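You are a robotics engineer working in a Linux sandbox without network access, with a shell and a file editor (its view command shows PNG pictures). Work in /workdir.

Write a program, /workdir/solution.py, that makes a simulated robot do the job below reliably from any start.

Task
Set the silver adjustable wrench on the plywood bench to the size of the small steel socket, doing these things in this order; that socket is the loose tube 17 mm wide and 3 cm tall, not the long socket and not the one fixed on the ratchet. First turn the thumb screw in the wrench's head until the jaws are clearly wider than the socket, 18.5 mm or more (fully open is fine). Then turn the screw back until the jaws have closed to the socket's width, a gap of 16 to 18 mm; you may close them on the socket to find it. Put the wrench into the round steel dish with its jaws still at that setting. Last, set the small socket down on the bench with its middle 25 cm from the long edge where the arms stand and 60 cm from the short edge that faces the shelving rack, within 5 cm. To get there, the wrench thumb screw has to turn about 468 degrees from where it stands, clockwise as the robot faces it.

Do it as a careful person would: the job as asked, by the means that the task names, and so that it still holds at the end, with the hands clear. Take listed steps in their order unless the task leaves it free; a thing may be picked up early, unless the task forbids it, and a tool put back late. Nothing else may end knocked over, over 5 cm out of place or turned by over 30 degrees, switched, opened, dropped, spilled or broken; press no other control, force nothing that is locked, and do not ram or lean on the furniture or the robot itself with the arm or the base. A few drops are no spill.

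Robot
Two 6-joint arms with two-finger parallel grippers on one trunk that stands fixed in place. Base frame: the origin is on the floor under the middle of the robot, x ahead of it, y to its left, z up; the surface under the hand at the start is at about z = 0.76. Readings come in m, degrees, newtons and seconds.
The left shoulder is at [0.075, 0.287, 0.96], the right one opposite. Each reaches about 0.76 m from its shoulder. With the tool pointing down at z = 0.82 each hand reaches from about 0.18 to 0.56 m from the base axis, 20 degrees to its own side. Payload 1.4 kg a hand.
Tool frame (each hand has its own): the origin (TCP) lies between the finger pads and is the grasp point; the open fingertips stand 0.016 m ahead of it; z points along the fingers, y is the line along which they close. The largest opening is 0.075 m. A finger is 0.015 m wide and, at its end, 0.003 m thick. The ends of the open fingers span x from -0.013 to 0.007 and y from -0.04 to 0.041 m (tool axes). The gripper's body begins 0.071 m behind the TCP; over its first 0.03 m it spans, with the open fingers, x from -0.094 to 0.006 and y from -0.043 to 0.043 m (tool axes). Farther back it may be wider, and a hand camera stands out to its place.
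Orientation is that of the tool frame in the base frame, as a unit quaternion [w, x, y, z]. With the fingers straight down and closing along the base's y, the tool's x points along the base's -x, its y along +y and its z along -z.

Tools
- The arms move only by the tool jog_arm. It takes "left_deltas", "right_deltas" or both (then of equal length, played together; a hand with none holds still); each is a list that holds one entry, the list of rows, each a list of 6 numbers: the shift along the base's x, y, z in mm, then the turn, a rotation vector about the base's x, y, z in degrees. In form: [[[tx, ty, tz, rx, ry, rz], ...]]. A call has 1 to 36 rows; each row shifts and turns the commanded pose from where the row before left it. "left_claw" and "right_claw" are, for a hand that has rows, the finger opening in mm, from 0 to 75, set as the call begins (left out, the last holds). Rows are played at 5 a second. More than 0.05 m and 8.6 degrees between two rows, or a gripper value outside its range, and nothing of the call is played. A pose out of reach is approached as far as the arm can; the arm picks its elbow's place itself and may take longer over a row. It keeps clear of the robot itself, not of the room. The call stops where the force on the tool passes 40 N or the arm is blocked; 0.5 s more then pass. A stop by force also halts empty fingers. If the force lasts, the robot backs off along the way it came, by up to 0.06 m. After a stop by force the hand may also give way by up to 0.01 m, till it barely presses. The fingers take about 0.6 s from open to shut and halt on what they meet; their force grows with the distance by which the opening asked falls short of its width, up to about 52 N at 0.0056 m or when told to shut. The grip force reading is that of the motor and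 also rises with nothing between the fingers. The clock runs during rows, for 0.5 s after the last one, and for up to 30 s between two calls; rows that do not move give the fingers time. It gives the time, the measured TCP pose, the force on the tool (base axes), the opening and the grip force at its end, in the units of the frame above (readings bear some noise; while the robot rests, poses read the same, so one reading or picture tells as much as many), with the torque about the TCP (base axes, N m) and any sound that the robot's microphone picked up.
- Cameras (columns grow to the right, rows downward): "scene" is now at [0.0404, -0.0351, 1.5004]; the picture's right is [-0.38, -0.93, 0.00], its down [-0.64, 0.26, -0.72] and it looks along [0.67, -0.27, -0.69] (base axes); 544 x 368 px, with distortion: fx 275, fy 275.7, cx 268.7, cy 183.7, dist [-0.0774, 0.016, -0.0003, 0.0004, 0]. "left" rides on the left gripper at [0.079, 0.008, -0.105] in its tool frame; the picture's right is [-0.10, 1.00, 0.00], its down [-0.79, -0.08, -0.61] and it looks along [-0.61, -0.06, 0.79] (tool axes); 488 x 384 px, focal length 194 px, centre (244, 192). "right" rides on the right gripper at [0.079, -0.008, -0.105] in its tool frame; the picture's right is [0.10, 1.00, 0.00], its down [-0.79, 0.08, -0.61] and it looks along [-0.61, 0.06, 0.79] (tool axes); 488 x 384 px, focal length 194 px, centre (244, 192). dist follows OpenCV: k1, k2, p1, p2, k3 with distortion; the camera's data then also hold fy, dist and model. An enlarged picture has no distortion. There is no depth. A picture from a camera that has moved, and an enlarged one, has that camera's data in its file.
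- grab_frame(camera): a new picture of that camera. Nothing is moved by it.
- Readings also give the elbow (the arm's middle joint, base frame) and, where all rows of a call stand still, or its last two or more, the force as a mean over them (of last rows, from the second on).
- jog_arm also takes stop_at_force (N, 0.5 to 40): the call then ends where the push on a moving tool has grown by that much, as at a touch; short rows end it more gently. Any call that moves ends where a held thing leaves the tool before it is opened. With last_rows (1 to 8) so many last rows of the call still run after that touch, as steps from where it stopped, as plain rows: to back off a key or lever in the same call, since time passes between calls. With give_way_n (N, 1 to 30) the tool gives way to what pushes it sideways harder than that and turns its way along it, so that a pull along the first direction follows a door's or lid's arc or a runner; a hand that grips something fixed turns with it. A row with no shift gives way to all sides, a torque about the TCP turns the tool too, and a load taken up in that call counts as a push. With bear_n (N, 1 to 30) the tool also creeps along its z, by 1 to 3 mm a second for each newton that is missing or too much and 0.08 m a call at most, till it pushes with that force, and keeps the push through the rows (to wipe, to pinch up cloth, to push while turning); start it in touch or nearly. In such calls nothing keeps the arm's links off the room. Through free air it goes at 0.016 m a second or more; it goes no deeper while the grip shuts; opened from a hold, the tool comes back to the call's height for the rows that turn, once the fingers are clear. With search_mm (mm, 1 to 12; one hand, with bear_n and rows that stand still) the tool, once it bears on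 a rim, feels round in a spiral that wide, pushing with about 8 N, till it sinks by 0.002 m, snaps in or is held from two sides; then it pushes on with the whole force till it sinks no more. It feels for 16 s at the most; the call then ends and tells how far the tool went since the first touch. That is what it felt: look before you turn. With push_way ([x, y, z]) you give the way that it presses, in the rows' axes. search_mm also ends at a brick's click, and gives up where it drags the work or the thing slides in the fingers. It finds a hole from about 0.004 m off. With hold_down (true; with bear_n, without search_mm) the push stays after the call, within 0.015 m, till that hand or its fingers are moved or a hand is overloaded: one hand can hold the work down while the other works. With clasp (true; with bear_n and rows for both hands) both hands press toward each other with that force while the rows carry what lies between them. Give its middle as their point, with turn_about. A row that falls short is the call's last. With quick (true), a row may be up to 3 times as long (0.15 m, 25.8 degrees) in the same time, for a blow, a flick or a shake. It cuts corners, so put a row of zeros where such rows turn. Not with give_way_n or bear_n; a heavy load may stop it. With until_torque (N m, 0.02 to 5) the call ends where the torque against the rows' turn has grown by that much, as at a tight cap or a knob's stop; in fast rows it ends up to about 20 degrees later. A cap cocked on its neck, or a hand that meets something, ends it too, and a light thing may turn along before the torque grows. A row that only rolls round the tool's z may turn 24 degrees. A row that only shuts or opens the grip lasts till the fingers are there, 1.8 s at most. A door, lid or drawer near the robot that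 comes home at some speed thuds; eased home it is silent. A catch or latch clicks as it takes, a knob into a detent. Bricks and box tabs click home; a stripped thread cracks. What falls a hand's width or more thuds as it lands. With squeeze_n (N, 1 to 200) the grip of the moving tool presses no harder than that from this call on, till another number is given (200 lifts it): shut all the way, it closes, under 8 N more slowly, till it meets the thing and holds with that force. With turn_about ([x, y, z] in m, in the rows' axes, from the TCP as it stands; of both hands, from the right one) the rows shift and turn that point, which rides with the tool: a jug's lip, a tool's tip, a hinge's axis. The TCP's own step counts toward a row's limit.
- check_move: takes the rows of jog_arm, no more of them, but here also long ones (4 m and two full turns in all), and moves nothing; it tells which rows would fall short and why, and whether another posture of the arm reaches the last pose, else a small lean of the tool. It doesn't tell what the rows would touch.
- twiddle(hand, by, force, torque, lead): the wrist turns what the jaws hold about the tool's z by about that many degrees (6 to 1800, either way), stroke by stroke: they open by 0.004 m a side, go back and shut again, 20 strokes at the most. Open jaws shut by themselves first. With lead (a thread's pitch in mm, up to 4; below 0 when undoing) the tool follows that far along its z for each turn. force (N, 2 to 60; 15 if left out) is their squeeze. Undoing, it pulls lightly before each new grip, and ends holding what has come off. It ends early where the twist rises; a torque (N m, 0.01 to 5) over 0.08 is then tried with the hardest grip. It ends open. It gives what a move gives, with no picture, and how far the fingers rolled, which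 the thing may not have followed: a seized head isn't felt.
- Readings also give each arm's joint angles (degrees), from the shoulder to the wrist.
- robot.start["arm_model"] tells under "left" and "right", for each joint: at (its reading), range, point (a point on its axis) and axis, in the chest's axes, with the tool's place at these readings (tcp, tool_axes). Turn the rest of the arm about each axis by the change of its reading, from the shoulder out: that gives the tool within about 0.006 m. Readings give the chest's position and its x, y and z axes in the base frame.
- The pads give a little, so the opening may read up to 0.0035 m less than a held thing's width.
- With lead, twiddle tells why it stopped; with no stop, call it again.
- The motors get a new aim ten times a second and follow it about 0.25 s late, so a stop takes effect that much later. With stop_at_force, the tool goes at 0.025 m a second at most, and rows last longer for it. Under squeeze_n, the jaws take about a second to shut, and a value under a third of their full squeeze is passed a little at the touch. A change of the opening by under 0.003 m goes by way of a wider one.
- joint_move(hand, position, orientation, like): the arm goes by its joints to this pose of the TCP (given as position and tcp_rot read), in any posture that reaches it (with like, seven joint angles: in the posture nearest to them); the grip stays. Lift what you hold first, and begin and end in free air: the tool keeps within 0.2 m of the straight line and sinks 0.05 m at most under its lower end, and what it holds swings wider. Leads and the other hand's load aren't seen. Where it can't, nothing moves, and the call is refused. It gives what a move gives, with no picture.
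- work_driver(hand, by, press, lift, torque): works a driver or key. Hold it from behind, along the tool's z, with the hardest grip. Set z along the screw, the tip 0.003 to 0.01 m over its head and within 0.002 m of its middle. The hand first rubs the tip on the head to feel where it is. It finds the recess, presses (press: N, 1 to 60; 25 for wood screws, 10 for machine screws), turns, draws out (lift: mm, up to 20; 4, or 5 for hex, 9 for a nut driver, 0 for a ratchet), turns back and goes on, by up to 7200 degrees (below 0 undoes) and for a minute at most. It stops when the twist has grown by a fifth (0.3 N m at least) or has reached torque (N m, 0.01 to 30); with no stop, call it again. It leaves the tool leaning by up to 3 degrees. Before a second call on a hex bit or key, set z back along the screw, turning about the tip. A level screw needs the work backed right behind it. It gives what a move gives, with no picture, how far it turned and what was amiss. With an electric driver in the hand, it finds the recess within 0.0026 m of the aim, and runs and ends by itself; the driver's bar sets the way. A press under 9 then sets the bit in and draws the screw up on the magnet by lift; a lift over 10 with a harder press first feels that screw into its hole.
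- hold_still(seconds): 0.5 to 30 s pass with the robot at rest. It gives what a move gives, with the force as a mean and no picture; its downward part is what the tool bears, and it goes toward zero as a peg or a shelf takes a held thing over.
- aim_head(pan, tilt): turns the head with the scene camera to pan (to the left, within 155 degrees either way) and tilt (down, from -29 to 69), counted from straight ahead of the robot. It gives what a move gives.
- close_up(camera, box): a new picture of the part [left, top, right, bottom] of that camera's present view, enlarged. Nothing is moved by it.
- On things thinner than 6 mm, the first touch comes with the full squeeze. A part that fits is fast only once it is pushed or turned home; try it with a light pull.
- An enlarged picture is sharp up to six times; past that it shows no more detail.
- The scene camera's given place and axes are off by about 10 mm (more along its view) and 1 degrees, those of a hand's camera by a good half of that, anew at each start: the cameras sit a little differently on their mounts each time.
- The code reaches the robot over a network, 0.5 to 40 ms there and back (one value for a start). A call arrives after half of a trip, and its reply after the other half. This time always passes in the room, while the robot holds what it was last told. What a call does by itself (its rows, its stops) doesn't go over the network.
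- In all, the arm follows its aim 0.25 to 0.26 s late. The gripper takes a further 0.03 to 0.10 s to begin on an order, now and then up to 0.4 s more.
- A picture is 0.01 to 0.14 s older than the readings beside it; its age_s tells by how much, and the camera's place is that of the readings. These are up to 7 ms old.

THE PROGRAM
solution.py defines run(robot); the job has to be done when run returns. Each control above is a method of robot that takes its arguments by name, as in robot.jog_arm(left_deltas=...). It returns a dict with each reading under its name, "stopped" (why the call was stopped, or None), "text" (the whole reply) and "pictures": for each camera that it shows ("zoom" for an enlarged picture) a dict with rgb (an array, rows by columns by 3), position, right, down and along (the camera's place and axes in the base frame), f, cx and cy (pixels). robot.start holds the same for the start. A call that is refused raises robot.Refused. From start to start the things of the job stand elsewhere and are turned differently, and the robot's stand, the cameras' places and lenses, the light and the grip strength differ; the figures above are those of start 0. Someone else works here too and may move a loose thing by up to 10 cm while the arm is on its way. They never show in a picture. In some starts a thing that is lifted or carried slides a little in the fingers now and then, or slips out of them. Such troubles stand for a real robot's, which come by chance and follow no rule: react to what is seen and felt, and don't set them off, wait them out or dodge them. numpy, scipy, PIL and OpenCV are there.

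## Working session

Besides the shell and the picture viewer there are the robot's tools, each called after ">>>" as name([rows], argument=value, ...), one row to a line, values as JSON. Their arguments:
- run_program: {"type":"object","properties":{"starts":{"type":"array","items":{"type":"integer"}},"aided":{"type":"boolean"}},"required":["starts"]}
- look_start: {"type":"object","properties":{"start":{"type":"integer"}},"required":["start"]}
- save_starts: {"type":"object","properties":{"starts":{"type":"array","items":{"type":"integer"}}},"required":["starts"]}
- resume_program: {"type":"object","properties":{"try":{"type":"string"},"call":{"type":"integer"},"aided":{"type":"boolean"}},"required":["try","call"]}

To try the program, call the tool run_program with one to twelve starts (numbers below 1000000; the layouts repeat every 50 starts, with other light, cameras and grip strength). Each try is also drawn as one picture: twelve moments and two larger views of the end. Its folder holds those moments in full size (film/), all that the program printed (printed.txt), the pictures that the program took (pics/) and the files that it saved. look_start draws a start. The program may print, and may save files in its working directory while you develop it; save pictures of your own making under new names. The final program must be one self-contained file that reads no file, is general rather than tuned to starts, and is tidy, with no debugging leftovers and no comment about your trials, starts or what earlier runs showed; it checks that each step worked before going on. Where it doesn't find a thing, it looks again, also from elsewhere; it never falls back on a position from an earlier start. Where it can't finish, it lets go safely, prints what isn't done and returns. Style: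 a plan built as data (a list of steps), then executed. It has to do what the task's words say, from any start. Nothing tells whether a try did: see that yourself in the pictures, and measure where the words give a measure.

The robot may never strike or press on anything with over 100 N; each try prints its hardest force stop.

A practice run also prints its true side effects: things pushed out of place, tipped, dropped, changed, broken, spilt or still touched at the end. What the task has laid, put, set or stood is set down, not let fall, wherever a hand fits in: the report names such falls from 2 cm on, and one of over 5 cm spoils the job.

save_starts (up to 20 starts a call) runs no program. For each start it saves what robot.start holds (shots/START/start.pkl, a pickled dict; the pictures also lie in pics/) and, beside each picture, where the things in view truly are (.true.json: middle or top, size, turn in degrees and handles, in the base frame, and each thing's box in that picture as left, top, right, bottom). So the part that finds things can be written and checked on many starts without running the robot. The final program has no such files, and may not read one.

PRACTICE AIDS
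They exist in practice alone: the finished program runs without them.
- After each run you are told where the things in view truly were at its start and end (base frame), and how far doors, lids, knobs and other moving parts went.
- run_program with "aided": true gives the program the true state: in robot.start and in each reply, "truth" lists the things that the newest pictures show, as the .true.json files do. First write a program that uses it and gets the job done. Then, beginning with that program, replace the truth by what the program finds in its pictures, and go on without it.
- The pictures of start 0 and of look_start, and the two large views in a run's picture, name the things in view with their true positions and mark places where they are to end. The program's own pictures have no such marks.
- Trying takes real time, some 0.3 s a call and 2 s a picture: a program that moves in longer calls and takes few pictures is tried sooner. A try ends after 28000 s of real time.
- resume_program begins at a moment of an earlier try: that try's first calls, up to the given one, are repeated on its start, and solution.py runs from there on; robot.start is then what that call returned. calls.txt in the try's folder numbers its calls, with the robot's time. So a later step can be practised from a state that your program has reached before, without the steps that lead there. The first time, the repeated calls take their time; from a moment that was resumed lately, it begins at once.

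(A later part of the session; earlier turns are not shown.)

>>> run_program(starts=[150,151,153,155,159,161,166,180,193,199,122], aided=true)

```text
start 150: the program ran to its end; ended at 362 s after 298 calls; force stops 0; side effects: none; picture: runs/016_start150/film.png
truly, at the start (base frame, m): adjustable wrench middle [0.545, 0.012, 0.765], turned -82.0 degrees; steel parts dish middle [0.634, -0.208, 0.781], turned 155.0 degrees; small 7/16 inch socket middle [0.479, -0.196, 0.774], turned -81.0 degrees; plywood bench top top [0.55, 0.01, 0.76], turned -90.0 degrees; wrench sliding jaw middle [0.565, -0.043, 0.766], slid to 0.0157 (shut 0.0, open 0.022)
truly, at the end (base frame, m): adjustable wrench middle [0.664, -0.2, 0.795], turned -159.0 degrees; steel parts dish middle [0.634, -0.208, 0.781], turned 155.0 degrees; small 7/16 inch socket middle [0.555, 0.169, 0.774], turned 50.0 degrees; plywood bench top top [0.55, 0.01, 0.76], turned -90.0 degrees
truly, parts that move: wrench sliding jaw slides from 0 (shut) to 22 (open) mm: 15.7 at the start, 15.6 to 20.3 on the way, 17.3 at the end; wrench thumb screw turns from 0 (shut) to 2276 (open) degrees: 1657.1 at the start, 1656.4 to 2144.6 on the way, 1834.6 at the end; hose connector release collar slides from 0 (shut) to 4 (open) mm: -0 at the start, -0 to -0 on the way, -0 at the end; red supply valve lever turns from 0 (shut) to 90 (open) degrees: 0 at the start, 0 to 0 on the way, 0 at the end; blue bleed cock turns from 0 (shut) to 90 (open) degrees: 0 at the start, 0 to 0 on the way, 0 at the end
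24 Setback while trying to open the jaws: the place is out of the left arm's reach
362 Done.

start 151: the program ran to its end; ended at 331 s after 289 calls; force stops 0; side effects: none; picture: runs/016_start151/film.png
truly, at the start (base frame, m): adjustable wrench middle [0.425, 0.044, 0.765], turned -17.0 degrees; steel parts dish middle [0.593, -0.192, 0.781], turned 61.0 degrees; small 7/16 inch socket middle [0.546, -0.075, 0.774], turned 24.0 degrees; plywood bench top top [0.559, 0.078, 0.76], turned -45.0 degrees
truly, at the end (base frame, m): adjustable wrench middle [0.617, -0.18, 0.795], turned -160.0 degrees; steel parts dish middle [0.593, -0.192, 0.781], turned 61.0 degrees; small 7/16 inch socket middle [0.45, 0.192, 0.774], turned 112.0 degrees; plywood bench top top [0.559, 0.078, 0.76], turned -45.0 degrees; short 5/8 inch socket middle [0.484, 0.636, 0.802], turned -45.0 degrees; deep 9/16 inch socket middle [0.53, 0.603, 0.792], turned -33.0 degrees; ratchet wrench middle [0.49, 0.705, 0.771], turned 85.0 degrees
truly, parts that move: wrench sliding jaw slides from 0 (shut) to 22 (open) mm: 15.7 at the start, 15.6 to 19.8 on the way, 16.7 at the end; wrench thumb screw turns from 0 (shut) to 2276 (open) degrees: 1657.1 at the start, 1657 to 2094.2 on the way, 1767.2 at the end; pipe repair clamp sprung half turns from 0 (shut) to 60 (open) degrees: 16.4 at the start, 16.4 to 16.4 on the way, 16.4 at the end
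331 Done.

start 153: the program ran to its end; ended at 425 s after 352 calls; force stops 0; side effects: none; picture: runs/016_start153/film.png
truly, at the start (base frame, m): adjustable wrench middle [0.517, 0.086, 0.765], turned -134.0 degrees; steel parts dish middle [0.624, -0.176, 0.781], turned 150.0 degrees; small 7/16 inch socket middle [0.482, -0.144, 0.774], turned -88.0 degrees; plywood bench top top [0.55, 0.06, 0.76], turned -90.0 degrees
truly, at the end (base frame, m): wrench thumb screw middle [0.415, -0.096, 0.765], turned to 1777.1 degrees (shut 0.0, open 2276.0); adjustable wrench middle [0.411, -0.057, 0.765], turned -84.0 degrees; steel parts dish middle [0.624, -0.176, 0.781], turned 150.0 degrees; small 7/16 inch socket middle [0.482, -0.144, 0.774], turned -88.0 degrees; plywood bench top top [0.55, 0.06, 0.76], turned -90.0 degrees
truly, parts that move: wrench thumb screw turns from 0 (shut) to 2276 (open) degrees: 1657.1 at the start, 1657 to 2081.2 on the way, 1777.1 at the end; wrench sliding jaw slides from 0 (shut) to 22 (open) mm: 15.7 at the start, 15.6 to 19.7 on the way, 16.8 at the end
315 Setback while trying to put the wrench into the dish: the wrench is not where it was
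335 Setback while trying to put the wrench into the dish: the wrench is not where it was
357 Setback while trying to put the wrench into the dish: the wrench is not where it was
376 Setback while trying to put the wrench into the dish: the wrench is not where it was
396 Setback while trying to put the wrench into the dish: the wrench is not where it was
416 Setback while trying to put the wrench into the dish: the wrench is not where it was
425 Not done: put the wrench into the dish; set the socket down at its place; take the hands away

start 155: the program ran to its end; ended at 20 s after 23 calls; force stops 0; side effects: none; picture: runs/016_start155/film.png
truly, at the start (base frame, m): adjustable wrench middle [0.622, 0.029, 0.765], turned -72.0 degrees; steel parts dish middle [0.451, -0.19, 0.781], turned -45.0 degrees; small 7/16 inch socket middle [0.51, -0.021, 0.774], turned -61.0 degrees; plywood bench top top [0.55, 0.06, 0.76], turned -90.0 degrees
truly, at the end (base frame, m): wrench thumb screw middle [0.635, -0.007, 0.765], turned to 1657.1 degrees (shut 0.0, open 2276.0); adjustable wrench middle [0.622, 0.029, 0.765], turned -72.0 degrees; steel parts dish middle [0.451, -0.19, 0.781], turned -45.0 degrees; small 7/16 inch socket middle [0.51, -0.021, 0.774], turned -61.0 degrees; plywood bench top top [0.55, 0.06, 0.76], turned -90.0 degrees
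truly, parts that move: wrench thumb screw turns from 0 (shut) to 2276 (open) degrees: 1657.1 at the start, 1657.1 to 1657.1 on the way, 1657.1 at the end
16 Setback while trying to open the jaws: neither arm has a way to move the wrench
16 Setback while trying to open the jaws: neither arm has a way to move the wrench
16 Setback while trying to open the jaws: neither arm has a way to move the wrench
16 Setback while trying to open the jaws: neither arm has a way to move the wrench
16 Setback while trying to open the jaws: neither arm has a way to move the wrench
16 Setback while trying to open the jaws: neither arm has a way to move the wrench
16 Not done: open the jaws; close the jaws to the socket's width; put the wrench into the dish; set the socket down at its place; take the hands away

start 159: the program ran to its end; ended at 467 s after 369 calls; force stops 0; side effects: none; picture: runs/016_start159/film.png
truly, at the start (base frame, m): adjustable wrench middle [0.586, 0.056, 0.765], turned -85.0 degrees; steel parts dish middle [0.632, -0.227, 0.781], turned -115.0 degrees; small 7/16 inch socket middle [0.383, -0.165, 0.774], turned -73.0 degrees; plywood bench top top [0.55, 0.01, 0.76], turned -90.0 degrees
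truly, at the end (base frame, m): adjustable wrench middle [0.659, -0.22, 0.795], turned -159.0 degrees; steel parts dish middle [0.632, -0.227, 0.781], turned -115.0 degrees; small 7/16 inch socket middle [0.564, 0.172, 0.774], turned 1.0 degrees; plywood bench top top [0.55, 0.01, 0.76], turned -90.0 degrees
truly, parts that move: wrench thumb screw turns from 0 (shut) to 2276 (open) degrees: 1657.1 at the start, 1656.8 to 2032.4 on the way, 1745.5 at the end; wrench sliding jaw slides from 0 (shut) to 22 (open) mm: 15.7 at the start, 15.6 to 19.2 on the way, 16.5 at the end; hose connector release collar slides from 0 (shut) to 4 (open) mm: -0 at the start, -0 to -0 on the way, -0 at the end; red supply valve lever turns from 0 (shut) to 90 (open) degrees: 0 at the start, 0 to 0 on the way, 0 at the end; blue bleed cock turns from 0 (shut) to 90 (open) degrees: 0 at the start, 0 to 0 on the way, 0 at the end
26 Setback while trying to open the jaws: the place is out of the left arm's reach
299 Setback while trying to put the wrench into the dish: the wrench is not where it was
317 Setback while trying to put the wrench into the dish: the wrench is not where it was
335 Setback while trying to put the wrench into the dish: the wrench is not where it was
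353 Setback while trying to put the wrench into the dish: the wrench is not where it was
370 Setback while trying to put the wrench into the dish: the wrench is not where it was
467 Done.

start 161: the program ran to its end; ended at 271 s after 246 calls; force stops 0; side effects: none; picture: runs/016_start161/film.png
truly, at the start (base frame, m): adjustable wrench middle [0.459, 0.155, 0.765], turned -126.0 degrees; steel parts dish middle [0.425, -0.161, 0.781], turned 44.0 degrees; small 7/16 inch socket middle [0.366, -0.015, 0.774], turned -47.0 degrees; plywood bench top top [0.5, 0.06, 0.76], turned -90.0 degrees; wrench sliding jaw middle [0.436, 0.102, 0.766], slid to 0.0157 (shut 0.0, open 0.022)
truly, at the end (base frame, m): adjustable wrench middle [0.442, -0.181, 0.795], turned 138.0 degrees; steel parts dish middle [0.425, -0.161, 0.781], turned 44.0 degrees; small 7/16 inch socket middle [0.513, 0.211, 0.774], turned 11.0 degrees; plywood bench top top [0.5, 0.06, 0.76], turned -90.0 degrees; wrench sliding jaw middle [0.392, -0.153, 0.781], slid to 0.0168 (shut 0.0, open 0.022)
truly, parts that move: wrench sliding jaw slides from 0 (shut) to 22 (open) mm: 15.7 at the start, 15.7 to 19.3 on the way, 16.8 at the end; wrench thumb screw turns from 0 (shut) to 2276 (open) degrees: 1657.1 at the start, 1657.1 to 2042 on the way, 1783.9 at the end
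271 Done.

start 166: the program ran to its end; ended at 349 s after 322 calls; force stops 0; side effects: none; picture: runs/016_start166/film.png
truly, at the start (base frame, m): adjustable wrench middle [0.476, 0.131, 0.765], turned -147.0 degrees; steel parts dish middle [0.565, -0.128, 0.781], turned 93.0 degrees; small 7/16 inch socket middle [0.483, 0.014, 0.774], turned 79.0 degrees; plywood bench top top [0.5, 0.06, 0.76], turned -90.0 degrees; wrench sliding jaw middle [0.435, 0.09, 0.766], slid to 0.0157 (shut 0.0, open 0.022)
truly, at the end (base frame, m): adjustable wrench middle [0.589, -0.125, 0.794], turned -165.0 degrees; steel parts dish middle [0.565, -0.128, 0.781], turned 93.0 degrees; small 7/16 inch socket middle [0.513, 0.215, 0.774], turned 85.0 degrees; plywood bench top top [0.5, 0.06, 0.76], turned -90.0 degrees
truly, parts that move: wrench sliding jaw slides from 0 (shut) to 22 (open) mm: 15.7 at the start, 15.7 to 20.4 on the way, 17.5 at the end; wrench thumb screw turns from 0 (shut) to 2276 (open) degrees: 1657.1 at the start, 1657.1 to 2163.6 on the way, 1849.6 at the end; hose connector release collar slides from 0 (shut) to 4 (open) mm: -0 at the start, -0 to -0 on the way, -0 at the end; red supply valve lever turns from 0 (shut) to 90 (open) degrees: 0 at the start, 0 to 0 on the way, 0 at the end
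349 Done.

start 180: the program ran to its end; ended at 296 s after 272 calls; force stops 0; side effects: none; picture: runs/016_start180/film.png
truly, at the start (base frame, m): adjustable wrench middle [0.481, 0.166, 0.765], turned -76.0 degrees; steel parts dish middle [0.422, -0.136, 0.781], turned 163.0 degrees; small 7/16 inch socket middle [0.379, 0.07, 0.774], turned 96.0 degrees; plywood bench top top [0.5, 0.06, 0.76], turned -90.0 degrees; wrench sliding jaw middle [0.506, 0.113, 0.766], slid to 0.0157 (shut 0.0, open 0.022)
truly, at the end (base frame, m): adjustable wrench middle [0.439, -0.163, 0.795], turned 131.0 degrees; steel parts dish middle [0.422, -0.136, 0.781], turned 163.0 degrees; small 7/16 inch socket middle [0.518, 0.223, 0.774], turned 154.0 degrees; plywood bench top top [0.5, 0.06, 0.76], turned -90.0 degrees; wrench sliding jaw middle [0.393, -0.13, 0.781], slid to 0.0167 (shut 0.0, open 0.022)
truly, parts that move: wrench sliding jaw slides from 0 (shut) to 22 (open) mm: 15.7 at the start, 15.6 to 19.5 on the way, 16.7 at the end; wrench thumb screw turns from 0 (shut) to 2276 (open) degrees: 1657.1 at the start, 1656.8 to 2065.4 on the way, 1766.5 at the end; pipe repair clamp sprung half turns from 0 (shut) to 60 (open) degrees: 16.4 at the start, 16.4 to 16.4 on the way, 16.4 at the end
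296 Done.

start 193: the program ran to its end; ended at 533 s after 444 calls; force stops 0; side effects: none; picture: runs/016_start193/film.png
truly, at the start (base frame, m): adjustable wrench middle [0.521, 0.061, 0.765], turned -133.0 degrees; steel parts dish middle [0.353, -0.098, 0.781], turned 82.0 degrees; small 7/16 inch socket middle [0.536, -0.077, 0.774], turned -52.0 degrees; plywood bench top top [0.5, 0.01, 0.76], turned -90.0 degrees; wrench sliding jaw middle [0.491, 0.011, 0.766], slid to 0.0157 (shut 0.0, open 0.022)
truly, at the end (base frame, m): wrench thumb screw middle [0.437, 0.36, 0.765], turned to 1748.1 degrees (shut 0.0, open 2276.0); adjustable wrench middle [0.45, 0.397, 0.765], turned -111.0 degrees; steel parts dish middle [0.353, -0.098, 0.781], turned 82.0 degrees; small 7/16 inch socket middle [0.536, -0.077, 0.774], turned -52.0 degrees; plywood bench top top [0.5, 0.01, 0.76], turned -90.0 degrees; wrench sliding jaw middle [0.441, 0.339, 0.766], slid to 0.0165 (shut 0.0, open 0.022)
truly, parts that move: wrench sliding jaw slides from 0 (shut) to 22 (open) mm: 15.7 at the start, 15.6 to 19.7 on the way, 16.5 at the end; wrench thumb screw turns from 0 (shut) to 2276 (open) degrees: 1657.1 at the start, 1656.8 to 2088.2 on the way, 1748.1 at the end; hose connector release collar slides from 0 (shut) to 4 (open) mm: -0 at the start, -0 to -0 on the way, -0 at the end; ratchet square drive turns from 0 (shut) to 360 (open) degrees: -0 at the start, -0 to -0 on the way, -0 at the end
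249 Setback while trying to put the wrench into the dish: the dish is not where it was
298 Setback while trying to put the wrench into the dish: the dish is not where it was
349 Setback while trying to put the wrench into the dish: the dish is not where it was
400 Setback while trying to put the wrench into the dish: the dish is not where it was
450 Setback while trying to put the wrench into the dish: the dish is not where it was
504 Setback while trying to put the wrench into the dish: the dish is not where it was
533 Not done: put the wrench into the dish; set the socket down at its place; take the hands away

start 199: the program ran to its end; ended at 347 s after 313 calls; force stops 0; side effects: none; picture: runs/016_start199/film.png
truly, at the start (base frame, m): adjustable wrench middle [0.53, 0.09, 0.765], turned -142.0 degrees; steel parts dish middle [0.5, -0.2, 0.781], turned 106.0 degrees; small 7/16 inch socket middle [0.493, -0.071, 0.774], turned 124.0 degrees; plywood bench top top [0.6, 0.01, 0.76], turned -90.0 degrees; wrench sliding jaw middle [0.492, 0.046, 0.766], slid to 0.0157 (shut 0.0, open 0.022)
truly, at the end (base frame, m): adjustable wrench middle [0.484, -0.191, 0.793], turned -16.0 degrees; steel parts dish middle [0.5, -0.2, 0.781], turned 106.0 degrees; small 7/16 inch socket middle [0.62, 0.166, 0.774], turned -165.0 degrees; plywood bench top top [0.6, 0.01, 0.76], turned -90.0 degrees
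truly, parts that move: wrench sliding jaw slides from 0 (shut) to 22 (open) mm: 15.7 at the start, 15.6 to 19.6 on the way, 16.3 at the end; wrench thumb screw turns from 0 (shut) to 2276 (open) degrees: 1657.1 at the start, 1657.1 to 2074.2 on the way, 1730.9 at the end
347 Done.

start 122: the program ran to its end; ended at 494 s after 448 calls; force stops 0; side effects: none; picture: runs/016_start122/film.png
truly, at the start (base frame, m): adjustable wrench middle [0.455, 0.079, 0.765], turned -45.0 degrees; steel parts dish middle [0.458, -0.186, 0.781], turned -73.0 degrees; small 7/16 inch socket middle [0.334, -0.119, 0.774], turned 74.0 degrees; plywood bench top top [0.5, 0.06, 0.76], turned -90.0 degrees
truly, at the end (base frame, m): adjustable wrench middle [0.478, -0.189, 0.794], turned 175.0 degrees; steel parts dish middle [0.458, -0.186, 0.781], turned -73.0 degrees; small 7/16 inch socket middle [0.513, 0.218, 0.774], turned 74.0 degrees; plywood bench top top [0.5, 0.06, 0.76], turned -90.0 degrees; wrench sliding jaw middle [0.422, -0.197, 0.781], slid to 0.017 (shut 0.0, open 0.022)
truly, parts that move: wrench thumb screw turns from 0 (shut) to 2276 (open) degrees: 1657.1 at the start, 1656.3 to 2105.1 on the way, 1799.8 at the end; wrench sliding jaw slides from 0 (shut) to 22 (open) mm: 15.7 at the start, 15.6 to 19.9 on the way, 17 at the end; hose connector release collar slides from 0 (shut) to 4 (open) mm: -0 at the start, -0 to -0 on the way, -0 at the end; pipe repair clamp sprung half turns from 0 (shut) to 60 (open) degrees: 16.4 at the start, 16.4 to 16.4 on the way, 16.4 at the end
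104 Setback while trying to open the jaws: the fingertip does not get over the screw
152 Setback while trying to open the jaws: the fingertip does not get over the screw
348 Setback while trying to close the jaws to the socket's width: the fingertip does not get over the screw
380 Setback while trying to close the jaws to the socket's width: the fingertip does not get over the screw
494 Done.
```

```bash
cd /workdir; ls; ls dev dev/src; wc -l dev/src/*; ls runs | tail -30
```

```text
__pycache__
dev
pics
runs
shots
solution.py
start0
dev:
an1.py
base0.py
build.sh
data.py
dbg.py
exp1.py
fb.py
fb2.py
fing.pkl
fobs.pkl
kin.py
l.py
lib.py
lib0.py
m.png
m2.png
mont.py
plot.py
s1.py
s2.py
sh.py
src
sub.py
t1.py
t2.py
t3.py
t4.py
t5.py
tab.py
truths.py
v0.py
vis1.py
vis2.py
vis3.py
w1.py
w2.py
wmodel.pkl
wposes.pkl

dev/src:
a_geom.py
b_vision.py
c_arm.py
d_plan.py
e_job.py
  139 dev/src/a_geom.py
  193 dev/src/b_vision.py
  170 dev/src/c_arm.py
  142 dev/src/d_plan.py
  379 dev/src/e_job.py
 1023 total
012_start8
013_start122
013_start150
013_start151
013_start153
013_start155
013_start159
013_start161
013_start166
013_start171
013_start180
013_start193
013_start199
015_start122
015_start151
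015_start153
015_start161
015_start193
015_start8
016_start122
016_start150
016_start151
016_start153
016_start155
016_start159
016_start161
016_start166
016_start180
016_start193
016_start199
```

```bash
cd /workdir/dev; cat src/a_geom.py src/b_vision.py
```

```text
"""Set the adjustable wrench to the small socket's size, stow it in the dish, place the socket.

The wrench lies flat on the bench while a shut fingertip rolls its thumb screw, stroke by
stroke; the hand camera measures the gap between the jaws after each stroke.
Lengths are in m and angles in degrees; poses are 4 x 4 matrices in the base frame.
"""
from collections import namedtuple

import cv2
import numpy as np
from scipy.spatial.transform import Rotation

MM = 0.001
BENCH_Z = 0.76


class Setback(Exception):
    """Something did not go as meant; the step may be tried again after a new look."""


# ---------------------------------------------------------------- geometry

def frame(at=(0, 0, 0), yaw=0.0, pitch=0.0, roll=0.0):
    pose = np.eye(4)
    pose[:3, :3] = Rotation.from_euler("ZYX", [yaw, pitch, roll], degrees=True).as_matrix()
    pose[:3, 3] = at
    return pose


def transform(pose, points):
    """Points given in a pose's frame (or in each of many poses), in the frame outside it."""
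    return np.asarray(points) @ np.swapaxes(pose[..., :3, :3], -1, -2) + (
        pose[:3, 3] if pose.ndim == 2 else pose[..., None, :3, 3])


def raised(pose, height):
    return frame((0, 0, height)) @ pose


def backed(tool, distance):
    """A tool pose drawn back along its fingers."""
    return tool @ frame((0, 0, -distance))


def bearing(vector):
    return np.degrees(np.arctan2(vector[1], vector[0]))


def level(pose):
    return frame(pose[:3, 3], bearing(pose[:3, 0]))


def apart(a, b):
    """Distance between two poses along the bench."""
    return np.linalg.norm(a[:2, 3] - b[:2, 3])


def turn_between(a, b):
    return Rotation.from_matrix(b[:3, :3] @ a[:3, :3].T).as_rotvec(degrees=True)


def pieces(corners, step):
    """A polyline cut into short directed pieces: N x 2 x 3."""
    cuts = [np.linspace(a, b, max(1, round(np.linalg.norm(b - a) / step)) + 1)
            for a, b in zip(corners[:-1], corners[1:])]
    return np.concatenate([np.stack([cut[:-1], cut[1:]], 1) for cut in cuts])


def circle(radius, height, count=48):
    angle = np.linspace(0, 2 * np.pi, count + 1)
    return np.stack([radius * np.cos(angle), radius * np.sin(angle), np.full(count + 1, height)], 1)


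# ---------------------------------------------------------------- shapes of the things

# Top face of the wrench. Its frame stands on the bench under the thumb screw, with x along
# the screw toward the sliding jaw and y toward the handle. The sliding jaw is drawn shut.
WRENCH_BODY = MM * np.array([
    (14.1, -13.3, 10.6), (14.7, -8.2, 10.8), (10.9, -5.3, 9.4), (9.0, -0.7, 8.8), (8.5, 4.4, 8.5),
    (10.1, 11.7, 8.0), (13.1, 18.5, 7.4), (30.1, 55.6, 7.3), (48.6, 95.0, 7.1), (49.2, 99.8, 7.4),
    (45.4, 105.3, 7.3), (39.2, 106.4, 7.1), (33.9, 102.9, 7.3), (14.0, 54.5, 7.9), (-0.7, 21.9, 8.4),
    (-4.3, 15.0, 8.9), (-7.4, 10.0, 9.0), (-13.6, 4.7, 9.0), (-22.8, -0.9, 8.9), (-25.6, -3.7, 9.6),
    (-29.0, -8.5, 10.9), (-29.9, -13.3, 10.6), (-29.1, -18.6, 10.1), (-26.5, -24.1, 9.5),
    (-21.4, -30.0, 8.6), (-18.9, -30.4, 8.1), (-18.5, -15.4, 10.5), (-16.7, -13.5, 11.3),
    (-4.0, -13.4, 11.0)])
WRENCH_JAW = MM * np.array([
    (-18.8, -14.8, 11.2), (-18.9, -31.0, 8.7), (-16.6, -30.9, 8.3), (-12.1, -26.3, 9.0),
    (-8.3, -20.0, 9.8), (-6.8, -14.7, 10.3)])
HANDLE = frame((-2.3 * MM, 1.0 * MM, 0), yaw=66)    # x runs along the handle toward its tail
WRENCH_TAIL = 0.113                                 # along the handle, from the screw
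SCREW_CREST = frame((2 * MM, 0, 10 * MM))
USUAL_GAP = 0.017

SOCKET_RADIUS, SOCKET_HEIGHT = 0.0085, 0.028
DISH_RADIUS, DISH_HEIGHT, DISH_FLOOR = 0.074, 0.042, 0.012
BENCH_DEPTH, BENCH_LENGTH = 0.76, 1.52

# outline: counter-clockwise from above; jaw: the part that slides along x by the gap;
# grain: the size of detail that a search has to resolve; turns: whether its yaw shows.
Shape = namedtuple("Shape", "outline jaw grain turns")
SHAPES = {
    "dish": Shape(circle(DISH_RADIUS, DISH_HEIGHT), None, 3 * MM, False),
    "wrench": Shape(WRENCH_BODY, WRENCH_JAW, 1.5 * MM, True),
    "socket": Shape(circle(SOCKET_RADIUS, SOCKET_HEIGHT), None, 1 * MM, False),
}
# The bench's frame lies in the corner between the arms' long edge and the rack's short edge,
# which is on the left; x runs away from the arms, so the top covers negative y.
BENCH = Shape(np.array([(0, 0, 0), (0, -BENCH_LENGTH, 0), (BENCH_DEPTH, -BENCH_LENGTH, 0),
                        (BENCH_DEPTH, 0, 0), (0, 0, 0)], float), None, 20 * MM, True)

# One finger in the tool frame, y counted outward from its pad: front edge and rear edge.
FINGER_FRONT = MM * np.array([(6.3, 0, 16), (6.3, 1.8, 16), (7.3, 6.1, -11.9), (7.9, 17.5, -40),
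                              (8, 24, -55)])
FINGER_REAR = MM * np.array([(-60, 0, -58), (-37.6, 0, -25), (-9.6, 0, 16)])
PALM = MM * np.array([(8, -45, -60), (8, 45, -60), (-94, 45, -71), (-94, -45, -71), (8, -45, -60)])
CAMERA_EDGE = MM * np.array([(100, -32, -90), (100, 32, -90)])
FINGERTIP = frame((-1 * MM, 0, 16 * MM))


def finger(points, opening, side):
    return (points + [0, opening / 2, 0]) * [1, side, 1]


def finger_outline(opening):
    """The fingers' edges that the hand camera sees against the bench."""
    edges = [pieces(FINGER_FRONT[:2], 0.6 * MM), pieces(FINGER_FRONT[1:4], 2 * MM)]
    if opening > 0.03:
        edges.append(pieces(FINGER_REAR[1:], 3 * MM))
    return np.concatenate([finger(np.concatenate(edges), opening, side)[:, ::-side]
                           for side in (1, -1)])


def hand_points(opening):
    """Points on the parts of the hand that come nearest to things on the bench."""
    rim = pieces(np.r_[FINGER_REAR, FINGER_FRONT], 8 * MM)[:, 0]
    return np.concatenate([finger(rim, opening, 1), finger(rim, opening, -1),
                           pieces(PALM, 0.025)[:, 0], pieces(CAMERA_EDGE, 0.016)[:, 0]])


# ---------------------------------------------------------------- vision

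Sighting = namedtuple("Sighting", "pose gap")
Fit = namedtuple("Fit", "values on_edge seen")


def sample(image, pixels):
    pixels = np.clip(pixels, -9, 9999).astype(np.float32)
    return cv2.remap(image, pixels[..., 0], pixels[..., 1], cv2.INTER_LINEAR)


class View:
    """A picture with its camera. Steel is bluer than plywood in sun and shade alike."""

    def __init__(self, picture, correction=np.eye(4)):
        self.camera = np.eye(4)
        self.camera[:3] = np.array([picture[k] for k in ("right", "down", "along", "position")]).T
        self.camera = correction @ self.camera
        self.focal = np.array([picture["f"], picture.get("fy", picture["f"])])
        self.centre = np.array([picture["cx"], picture["cy"]]) - 0.5
        self.distortion = picture.get("dist", (0, 0))
        rgb = cv2.GaussianBlur(picture["rgb"].astype(np.float32), (0, 0), 1.0) + 12
        warm, blue = rgb[..., :2].mean(2), rgb[..., 2]
        self.steel = np.log(blue / warm)
        self.wood = np.clip((warm - blue) / 200, 0, 1)
        self.dark = -np.sqrt(warm) / 12
        self.clear = np.ones_like(warm)

    def project(self, points):
        local = (np.asarray(points) - self.camera[:3, 3]) @ self.camera[:3, :3]
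        ray = local[..., :2] / np.maximum(local[..., 2:], 1e-3)
        square = np.minimum((ray ** 2).sum(-1, keepdims=True), 2.5)
        bend = 1 + self.distortion[0] * square + self.distortion[1] * square ** 2
        return self.centre + self.focal * ray * bend

    def scale(self, point):
        """Pixels to the metre at that point."""
        return self.focal[0] / np.linalg.norm(point - self.camera[:3, 3])

    def box_around(self, points):
        """A box of the picture's own shape, inside the picture, that holds these points."""
        size, pixels = np.array(self.clear.shape[::-1]), self.project(points)
        low, high = np.clip(pixels.min(0), 0, size), np.clip(pixels.max(0), 0, size)
        span = size * np.clip(((high - low) / size).max(), 1 / 6, 1)
        corner = np.clip((low + high - span) / 2, 0, size - span)
        return [int(round(edge)) for edge in (*corner, *(corner + span))]

    def hull(self, points):
        return cv2.convexHull(np.clip(self.project(points), -5000, 5000).round().astype(np.int32))

    def hide(self, points, margin):
        """Leave out the part of the picture that these points span."""
        hull = self.hull(points)
        cv2.fillConvexPoly(self.clear, hull, 0)
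        cv2.polylines(self.clear, [hull], True, 0, 1 + int(2 * margin * self.scale(points[0])))

    def hide_hand(self, tool, opening):
        for side in (1, -1):
            for part in (np.r_[FINGER_REAR, FINGER_FRONT[:3]], np.r_[FINGER_REAR[:1], FINGER_FRONT[2:]]):
                self.hide(transform(tool, finger(part, opening, side)), 1 * MM)
        self.hide(transform(tool, PALM), 1 * MM)


def find_edges(view, image, middle, outward, reach):
    """For each point: how far out the image drops most, how clearly, and whether it shows."""
    steps, half = np.linspace(-reach, reach, 25), max(1.0, reach / 8)
    line = middle[:, None] + steps[:, None] * outward[:, None]
    inner, outer = line - half * outward[:, None], line + half * outward[:, None]
    seen = np.minimum(sample(view.clear, inner), sample(view.clear, outer)).min(1) > 0.99
    drop = np.maximum(sample(image, inner) - sample(image, outer), 0)
    best = (drop * (1 - 0.5 * (steps / reach) ** 2)).argmax(1)
    peak = drop[np.arange(len(middle)), best]
    weight = np.maximum(drop - 0.6 * peak[:, None], 0) * (abs(steps - steps[best, None]) <= 2 * half)
    bloom = 0.5
    offset = (weight * steps).sum(1) / (weight.sum(1) + 1e-9) - bloom
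    return offset, np.minimum(peak / 0.12, 1) * seen, seen


def fit_outline(view, image, outline, guess, spread, reaches):
    """Vary the values of outline(values) until it lies on edges of the image.

    The values are held near guess by their spread; reaches are the search widths in pixels.
    """
    guess, spread = np.array(guess, float), np.array(spread, float)
    change, unit = np.zeros(len(guess)), np.eye(len(guess))
    for reach in reaches:
        ends = view.project(outline(guess + change * spread))
        middle, along = ends.mean(1), ends[:, 1] - ends[:, 0]
        outward = along[:, ::-1] * [-1, 1] / (np.linalg.norm(along, axis=1, keepdims=True) + 1e-9)
        offset, clarity, seen = find_edges(view, image, middle, outward, reach)
        nudged = [view.project(outline(guess + (change + 0.01 * d) * spread)).mean(1) for d in unit]
        slope = 100 * ((np.array(nudged) - middle) * outward).sum(2)
        step = np.zeros(len(guess))
        for softness in reach / np.array([1, 2, 4, 4]):
            weight = (clarity / (1 + ((offset - step @ slope) / softness) ** 2) / (reach / 3)) ** 2
            step = np.linalg.solve((slope * weight) @ slope.T + unit, slope @ (weight * offset) - change)
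        change += step
    return Fit(guess + change * spread, (abs(offset - step @ slope) < reach / 2) & (clarity > 0.4), seen)


def share(fit):
    """Which share of the outline's visible pieces lie on an edge."""
    return fit.on_edge.sum() / max(fit.seen.sum(), 1)


def search(view, image, shape, near, reach, yaws):
    """The pose, shifted and turned from near in its own plane, where the shape stands out most."""
    faces = [shape.outline] + ([] if shape.jaw is None else [shape.jaw + [USUAL_GAP, 0, 0]])
    corners, grain = np.concatenate(faces), shape.grain
    low = corners[:, :2].min(0) - 5 * grain
    size = np.ceil((corners[:, :2].max(0) + 5 * grain - low) / grain).astype(int)
    stencil = np.zeros(size[::-1], np.uint8)
    cv2.fillPoly(stencil, [((face[:, :2] - low) / grain * 16).round().astype(np.int32)
                           for face in faces], 255, cv2.LINE_AA, 4)
    stencil = (stencil - stencil.mean()).astype(np.float32) / 255

    half = reach + np.linalg.norm(corners, axis=1).max() + 8 * grain
    xs, ys = np.meshgrid(*[np.arange(-half, half, grain)] * 2)
    pixels = view.project(transform(near, np.dstack([xs, ys, np.full_like(xs, corners[:, 2].mean())])))
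    shown = sample(view.clear, pixels) > 0.99
    if not shown.any():
        return None
    plan = sample(image, pixels)
    plan = np.clip((plan - np.percentile(plan[shown], 35)) * shown, 0, 0.3).astype(np.float32)
    best, pose = 0, None
    for yaw in yaws:
        turn = frame(yaw=yaw)[:2, :2]
        window = cv2.warpAffine(plan, np.c_[turn, (half + turn @ (low - reach)) / grain],
                                (size + int(2 * reach / grain)).tolist(),
                                flags=cv2.WARP_INVERSE_MAP | cv2.INTER_LINEAR)
        _, score, _, at = cv2.minMaxLoc(cv2.matchTemplate(window, stencil, cv2.TM_CCORR))
        if score > best:
            best, pose = score, near @ frame((*turn @ (np.array(at) * grain - reach), 0), yaw)
    return pose


def locate(view, name, near, reach, yaw_reach=180, height_doubt=6 * MM):
    """Where that thing is in the view, near the given pose; None if it isn't clearly there."""
    shape = SHAPES[name]
    yaws = np.arange(-yaw_reach, yaw_reach + 1, 3) if shape.turns else np.zeros(1)
    rough = search(view, view.steel, shape, near, reach, yaws)
    if rough is None:
        return None
    fixed = pieces(shape.outline, shape.grain)
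    sliding = np.zeros((0, 2, 3)) if shape.jaw is None else pieces(shape.jaw, 0.7 * MM)

    def outline(values):
        return transform(rough @ frame(values[:3], *values[3:6]),
                         np.r_[fixed, sliding + [values[6], 0, 0]])

    reaches = np.array([4, 4, 3, 3, 2, 2, 1.5, 1.5, 1, 1]) * min(shape.grain / 1.3, 2 * MM)
    fits = [fit_outline(view, view.steel, outline, [0, 0, 0, 0, 0, 0, gap],
                        [0.01, 0.01, height_doubt, 6, 3, 3, 0.003],
                        np.maximum(reaches * view.scale(rough[:3, 3]), 2))
            for gap in ((USUAL_GAP, 0.020, 0.013, 0.009) if len(sliding) else (0,))]
    fit = max(fits, key=lambda fit: fit.on_edge.sum())
    if fit.seen.mean() < 0.45 or share(fit) < 0.8:
        return None
    jaw_shows = fit.on_edge[len(fixed):].sum() > 0.55 * len(sliding)
    pose = rough @ frame(fit.values[:3], *fit.values[3:6])
    return Sighting(pose if shape.turns else frame(pose[:3, 3], bearing(near[:3, 0])),
                    fit.values[6] if jaw_shows else None)


def locate_bench(view):
    """The bench's pose as that view has it, or None."""
    middle = frame((BENCH_DEPTH / 2, -BENCH_LENGTH / 2, 0))
    shape = BENCH._replace(outline=BENCH.outline - middle[:3, 3])
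    rough = search(view, view.wood, shape, frame((0.6, 0, BENCH_Z)), 0.4, np.arange(-60, 61, 2))
    if rough is None:
        return None
    edges = pieces(shape.outline, 0.01)
    fit = fit_outline(view, view.wood, lambda v: transform(rough @ frame(v[:3], *v[3:]), edges),
                      np.zeros(6), [0.03, 0.03, 0.015, 2, 1, 1], [12, 12, 8, 8, 5, 5, 3, 3])
    if fit.on_edge.mean() < 0.4:
        return None
    return rough @ frame(fit.values[:3], *fit.values[3:]) @ np.linalg.inv(middle)


def locate_fingers(view, tool, opening):
    """Where the view shows the fingers, as a pose in the tool's frame; or None."""
    edges = finger_outline(opening)
    across = tool[:3, :3].T @ view.camera[:3, :2]
    reaches = np.array([4, 3, 2, 1.5, 1, 1, 0.7, 0.7]) * MM * view.scale(tool[:3, 3])
    fits = [fit_outline(view, view.dark, lambda v: transform(tool @ frame(v[:3], *v[3:]), edges),
                        [*across @ (x, y), 0, 0, 0], [0.008, 0.008, 0.008, 1, 1, 1], reaches)
            for x in np.linspace(-0.01, 0.01, 5) for y in np.linspace(-0.01, 0.01, 5)]
    fit = max(fits, key=lambda fit: fit.on_edge.sum())
    if fit.seen.mean() < 0.5 or share(fit) < 0.8:
        return None
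    return frame(fit.values[:3], *fit.values[3:])
```

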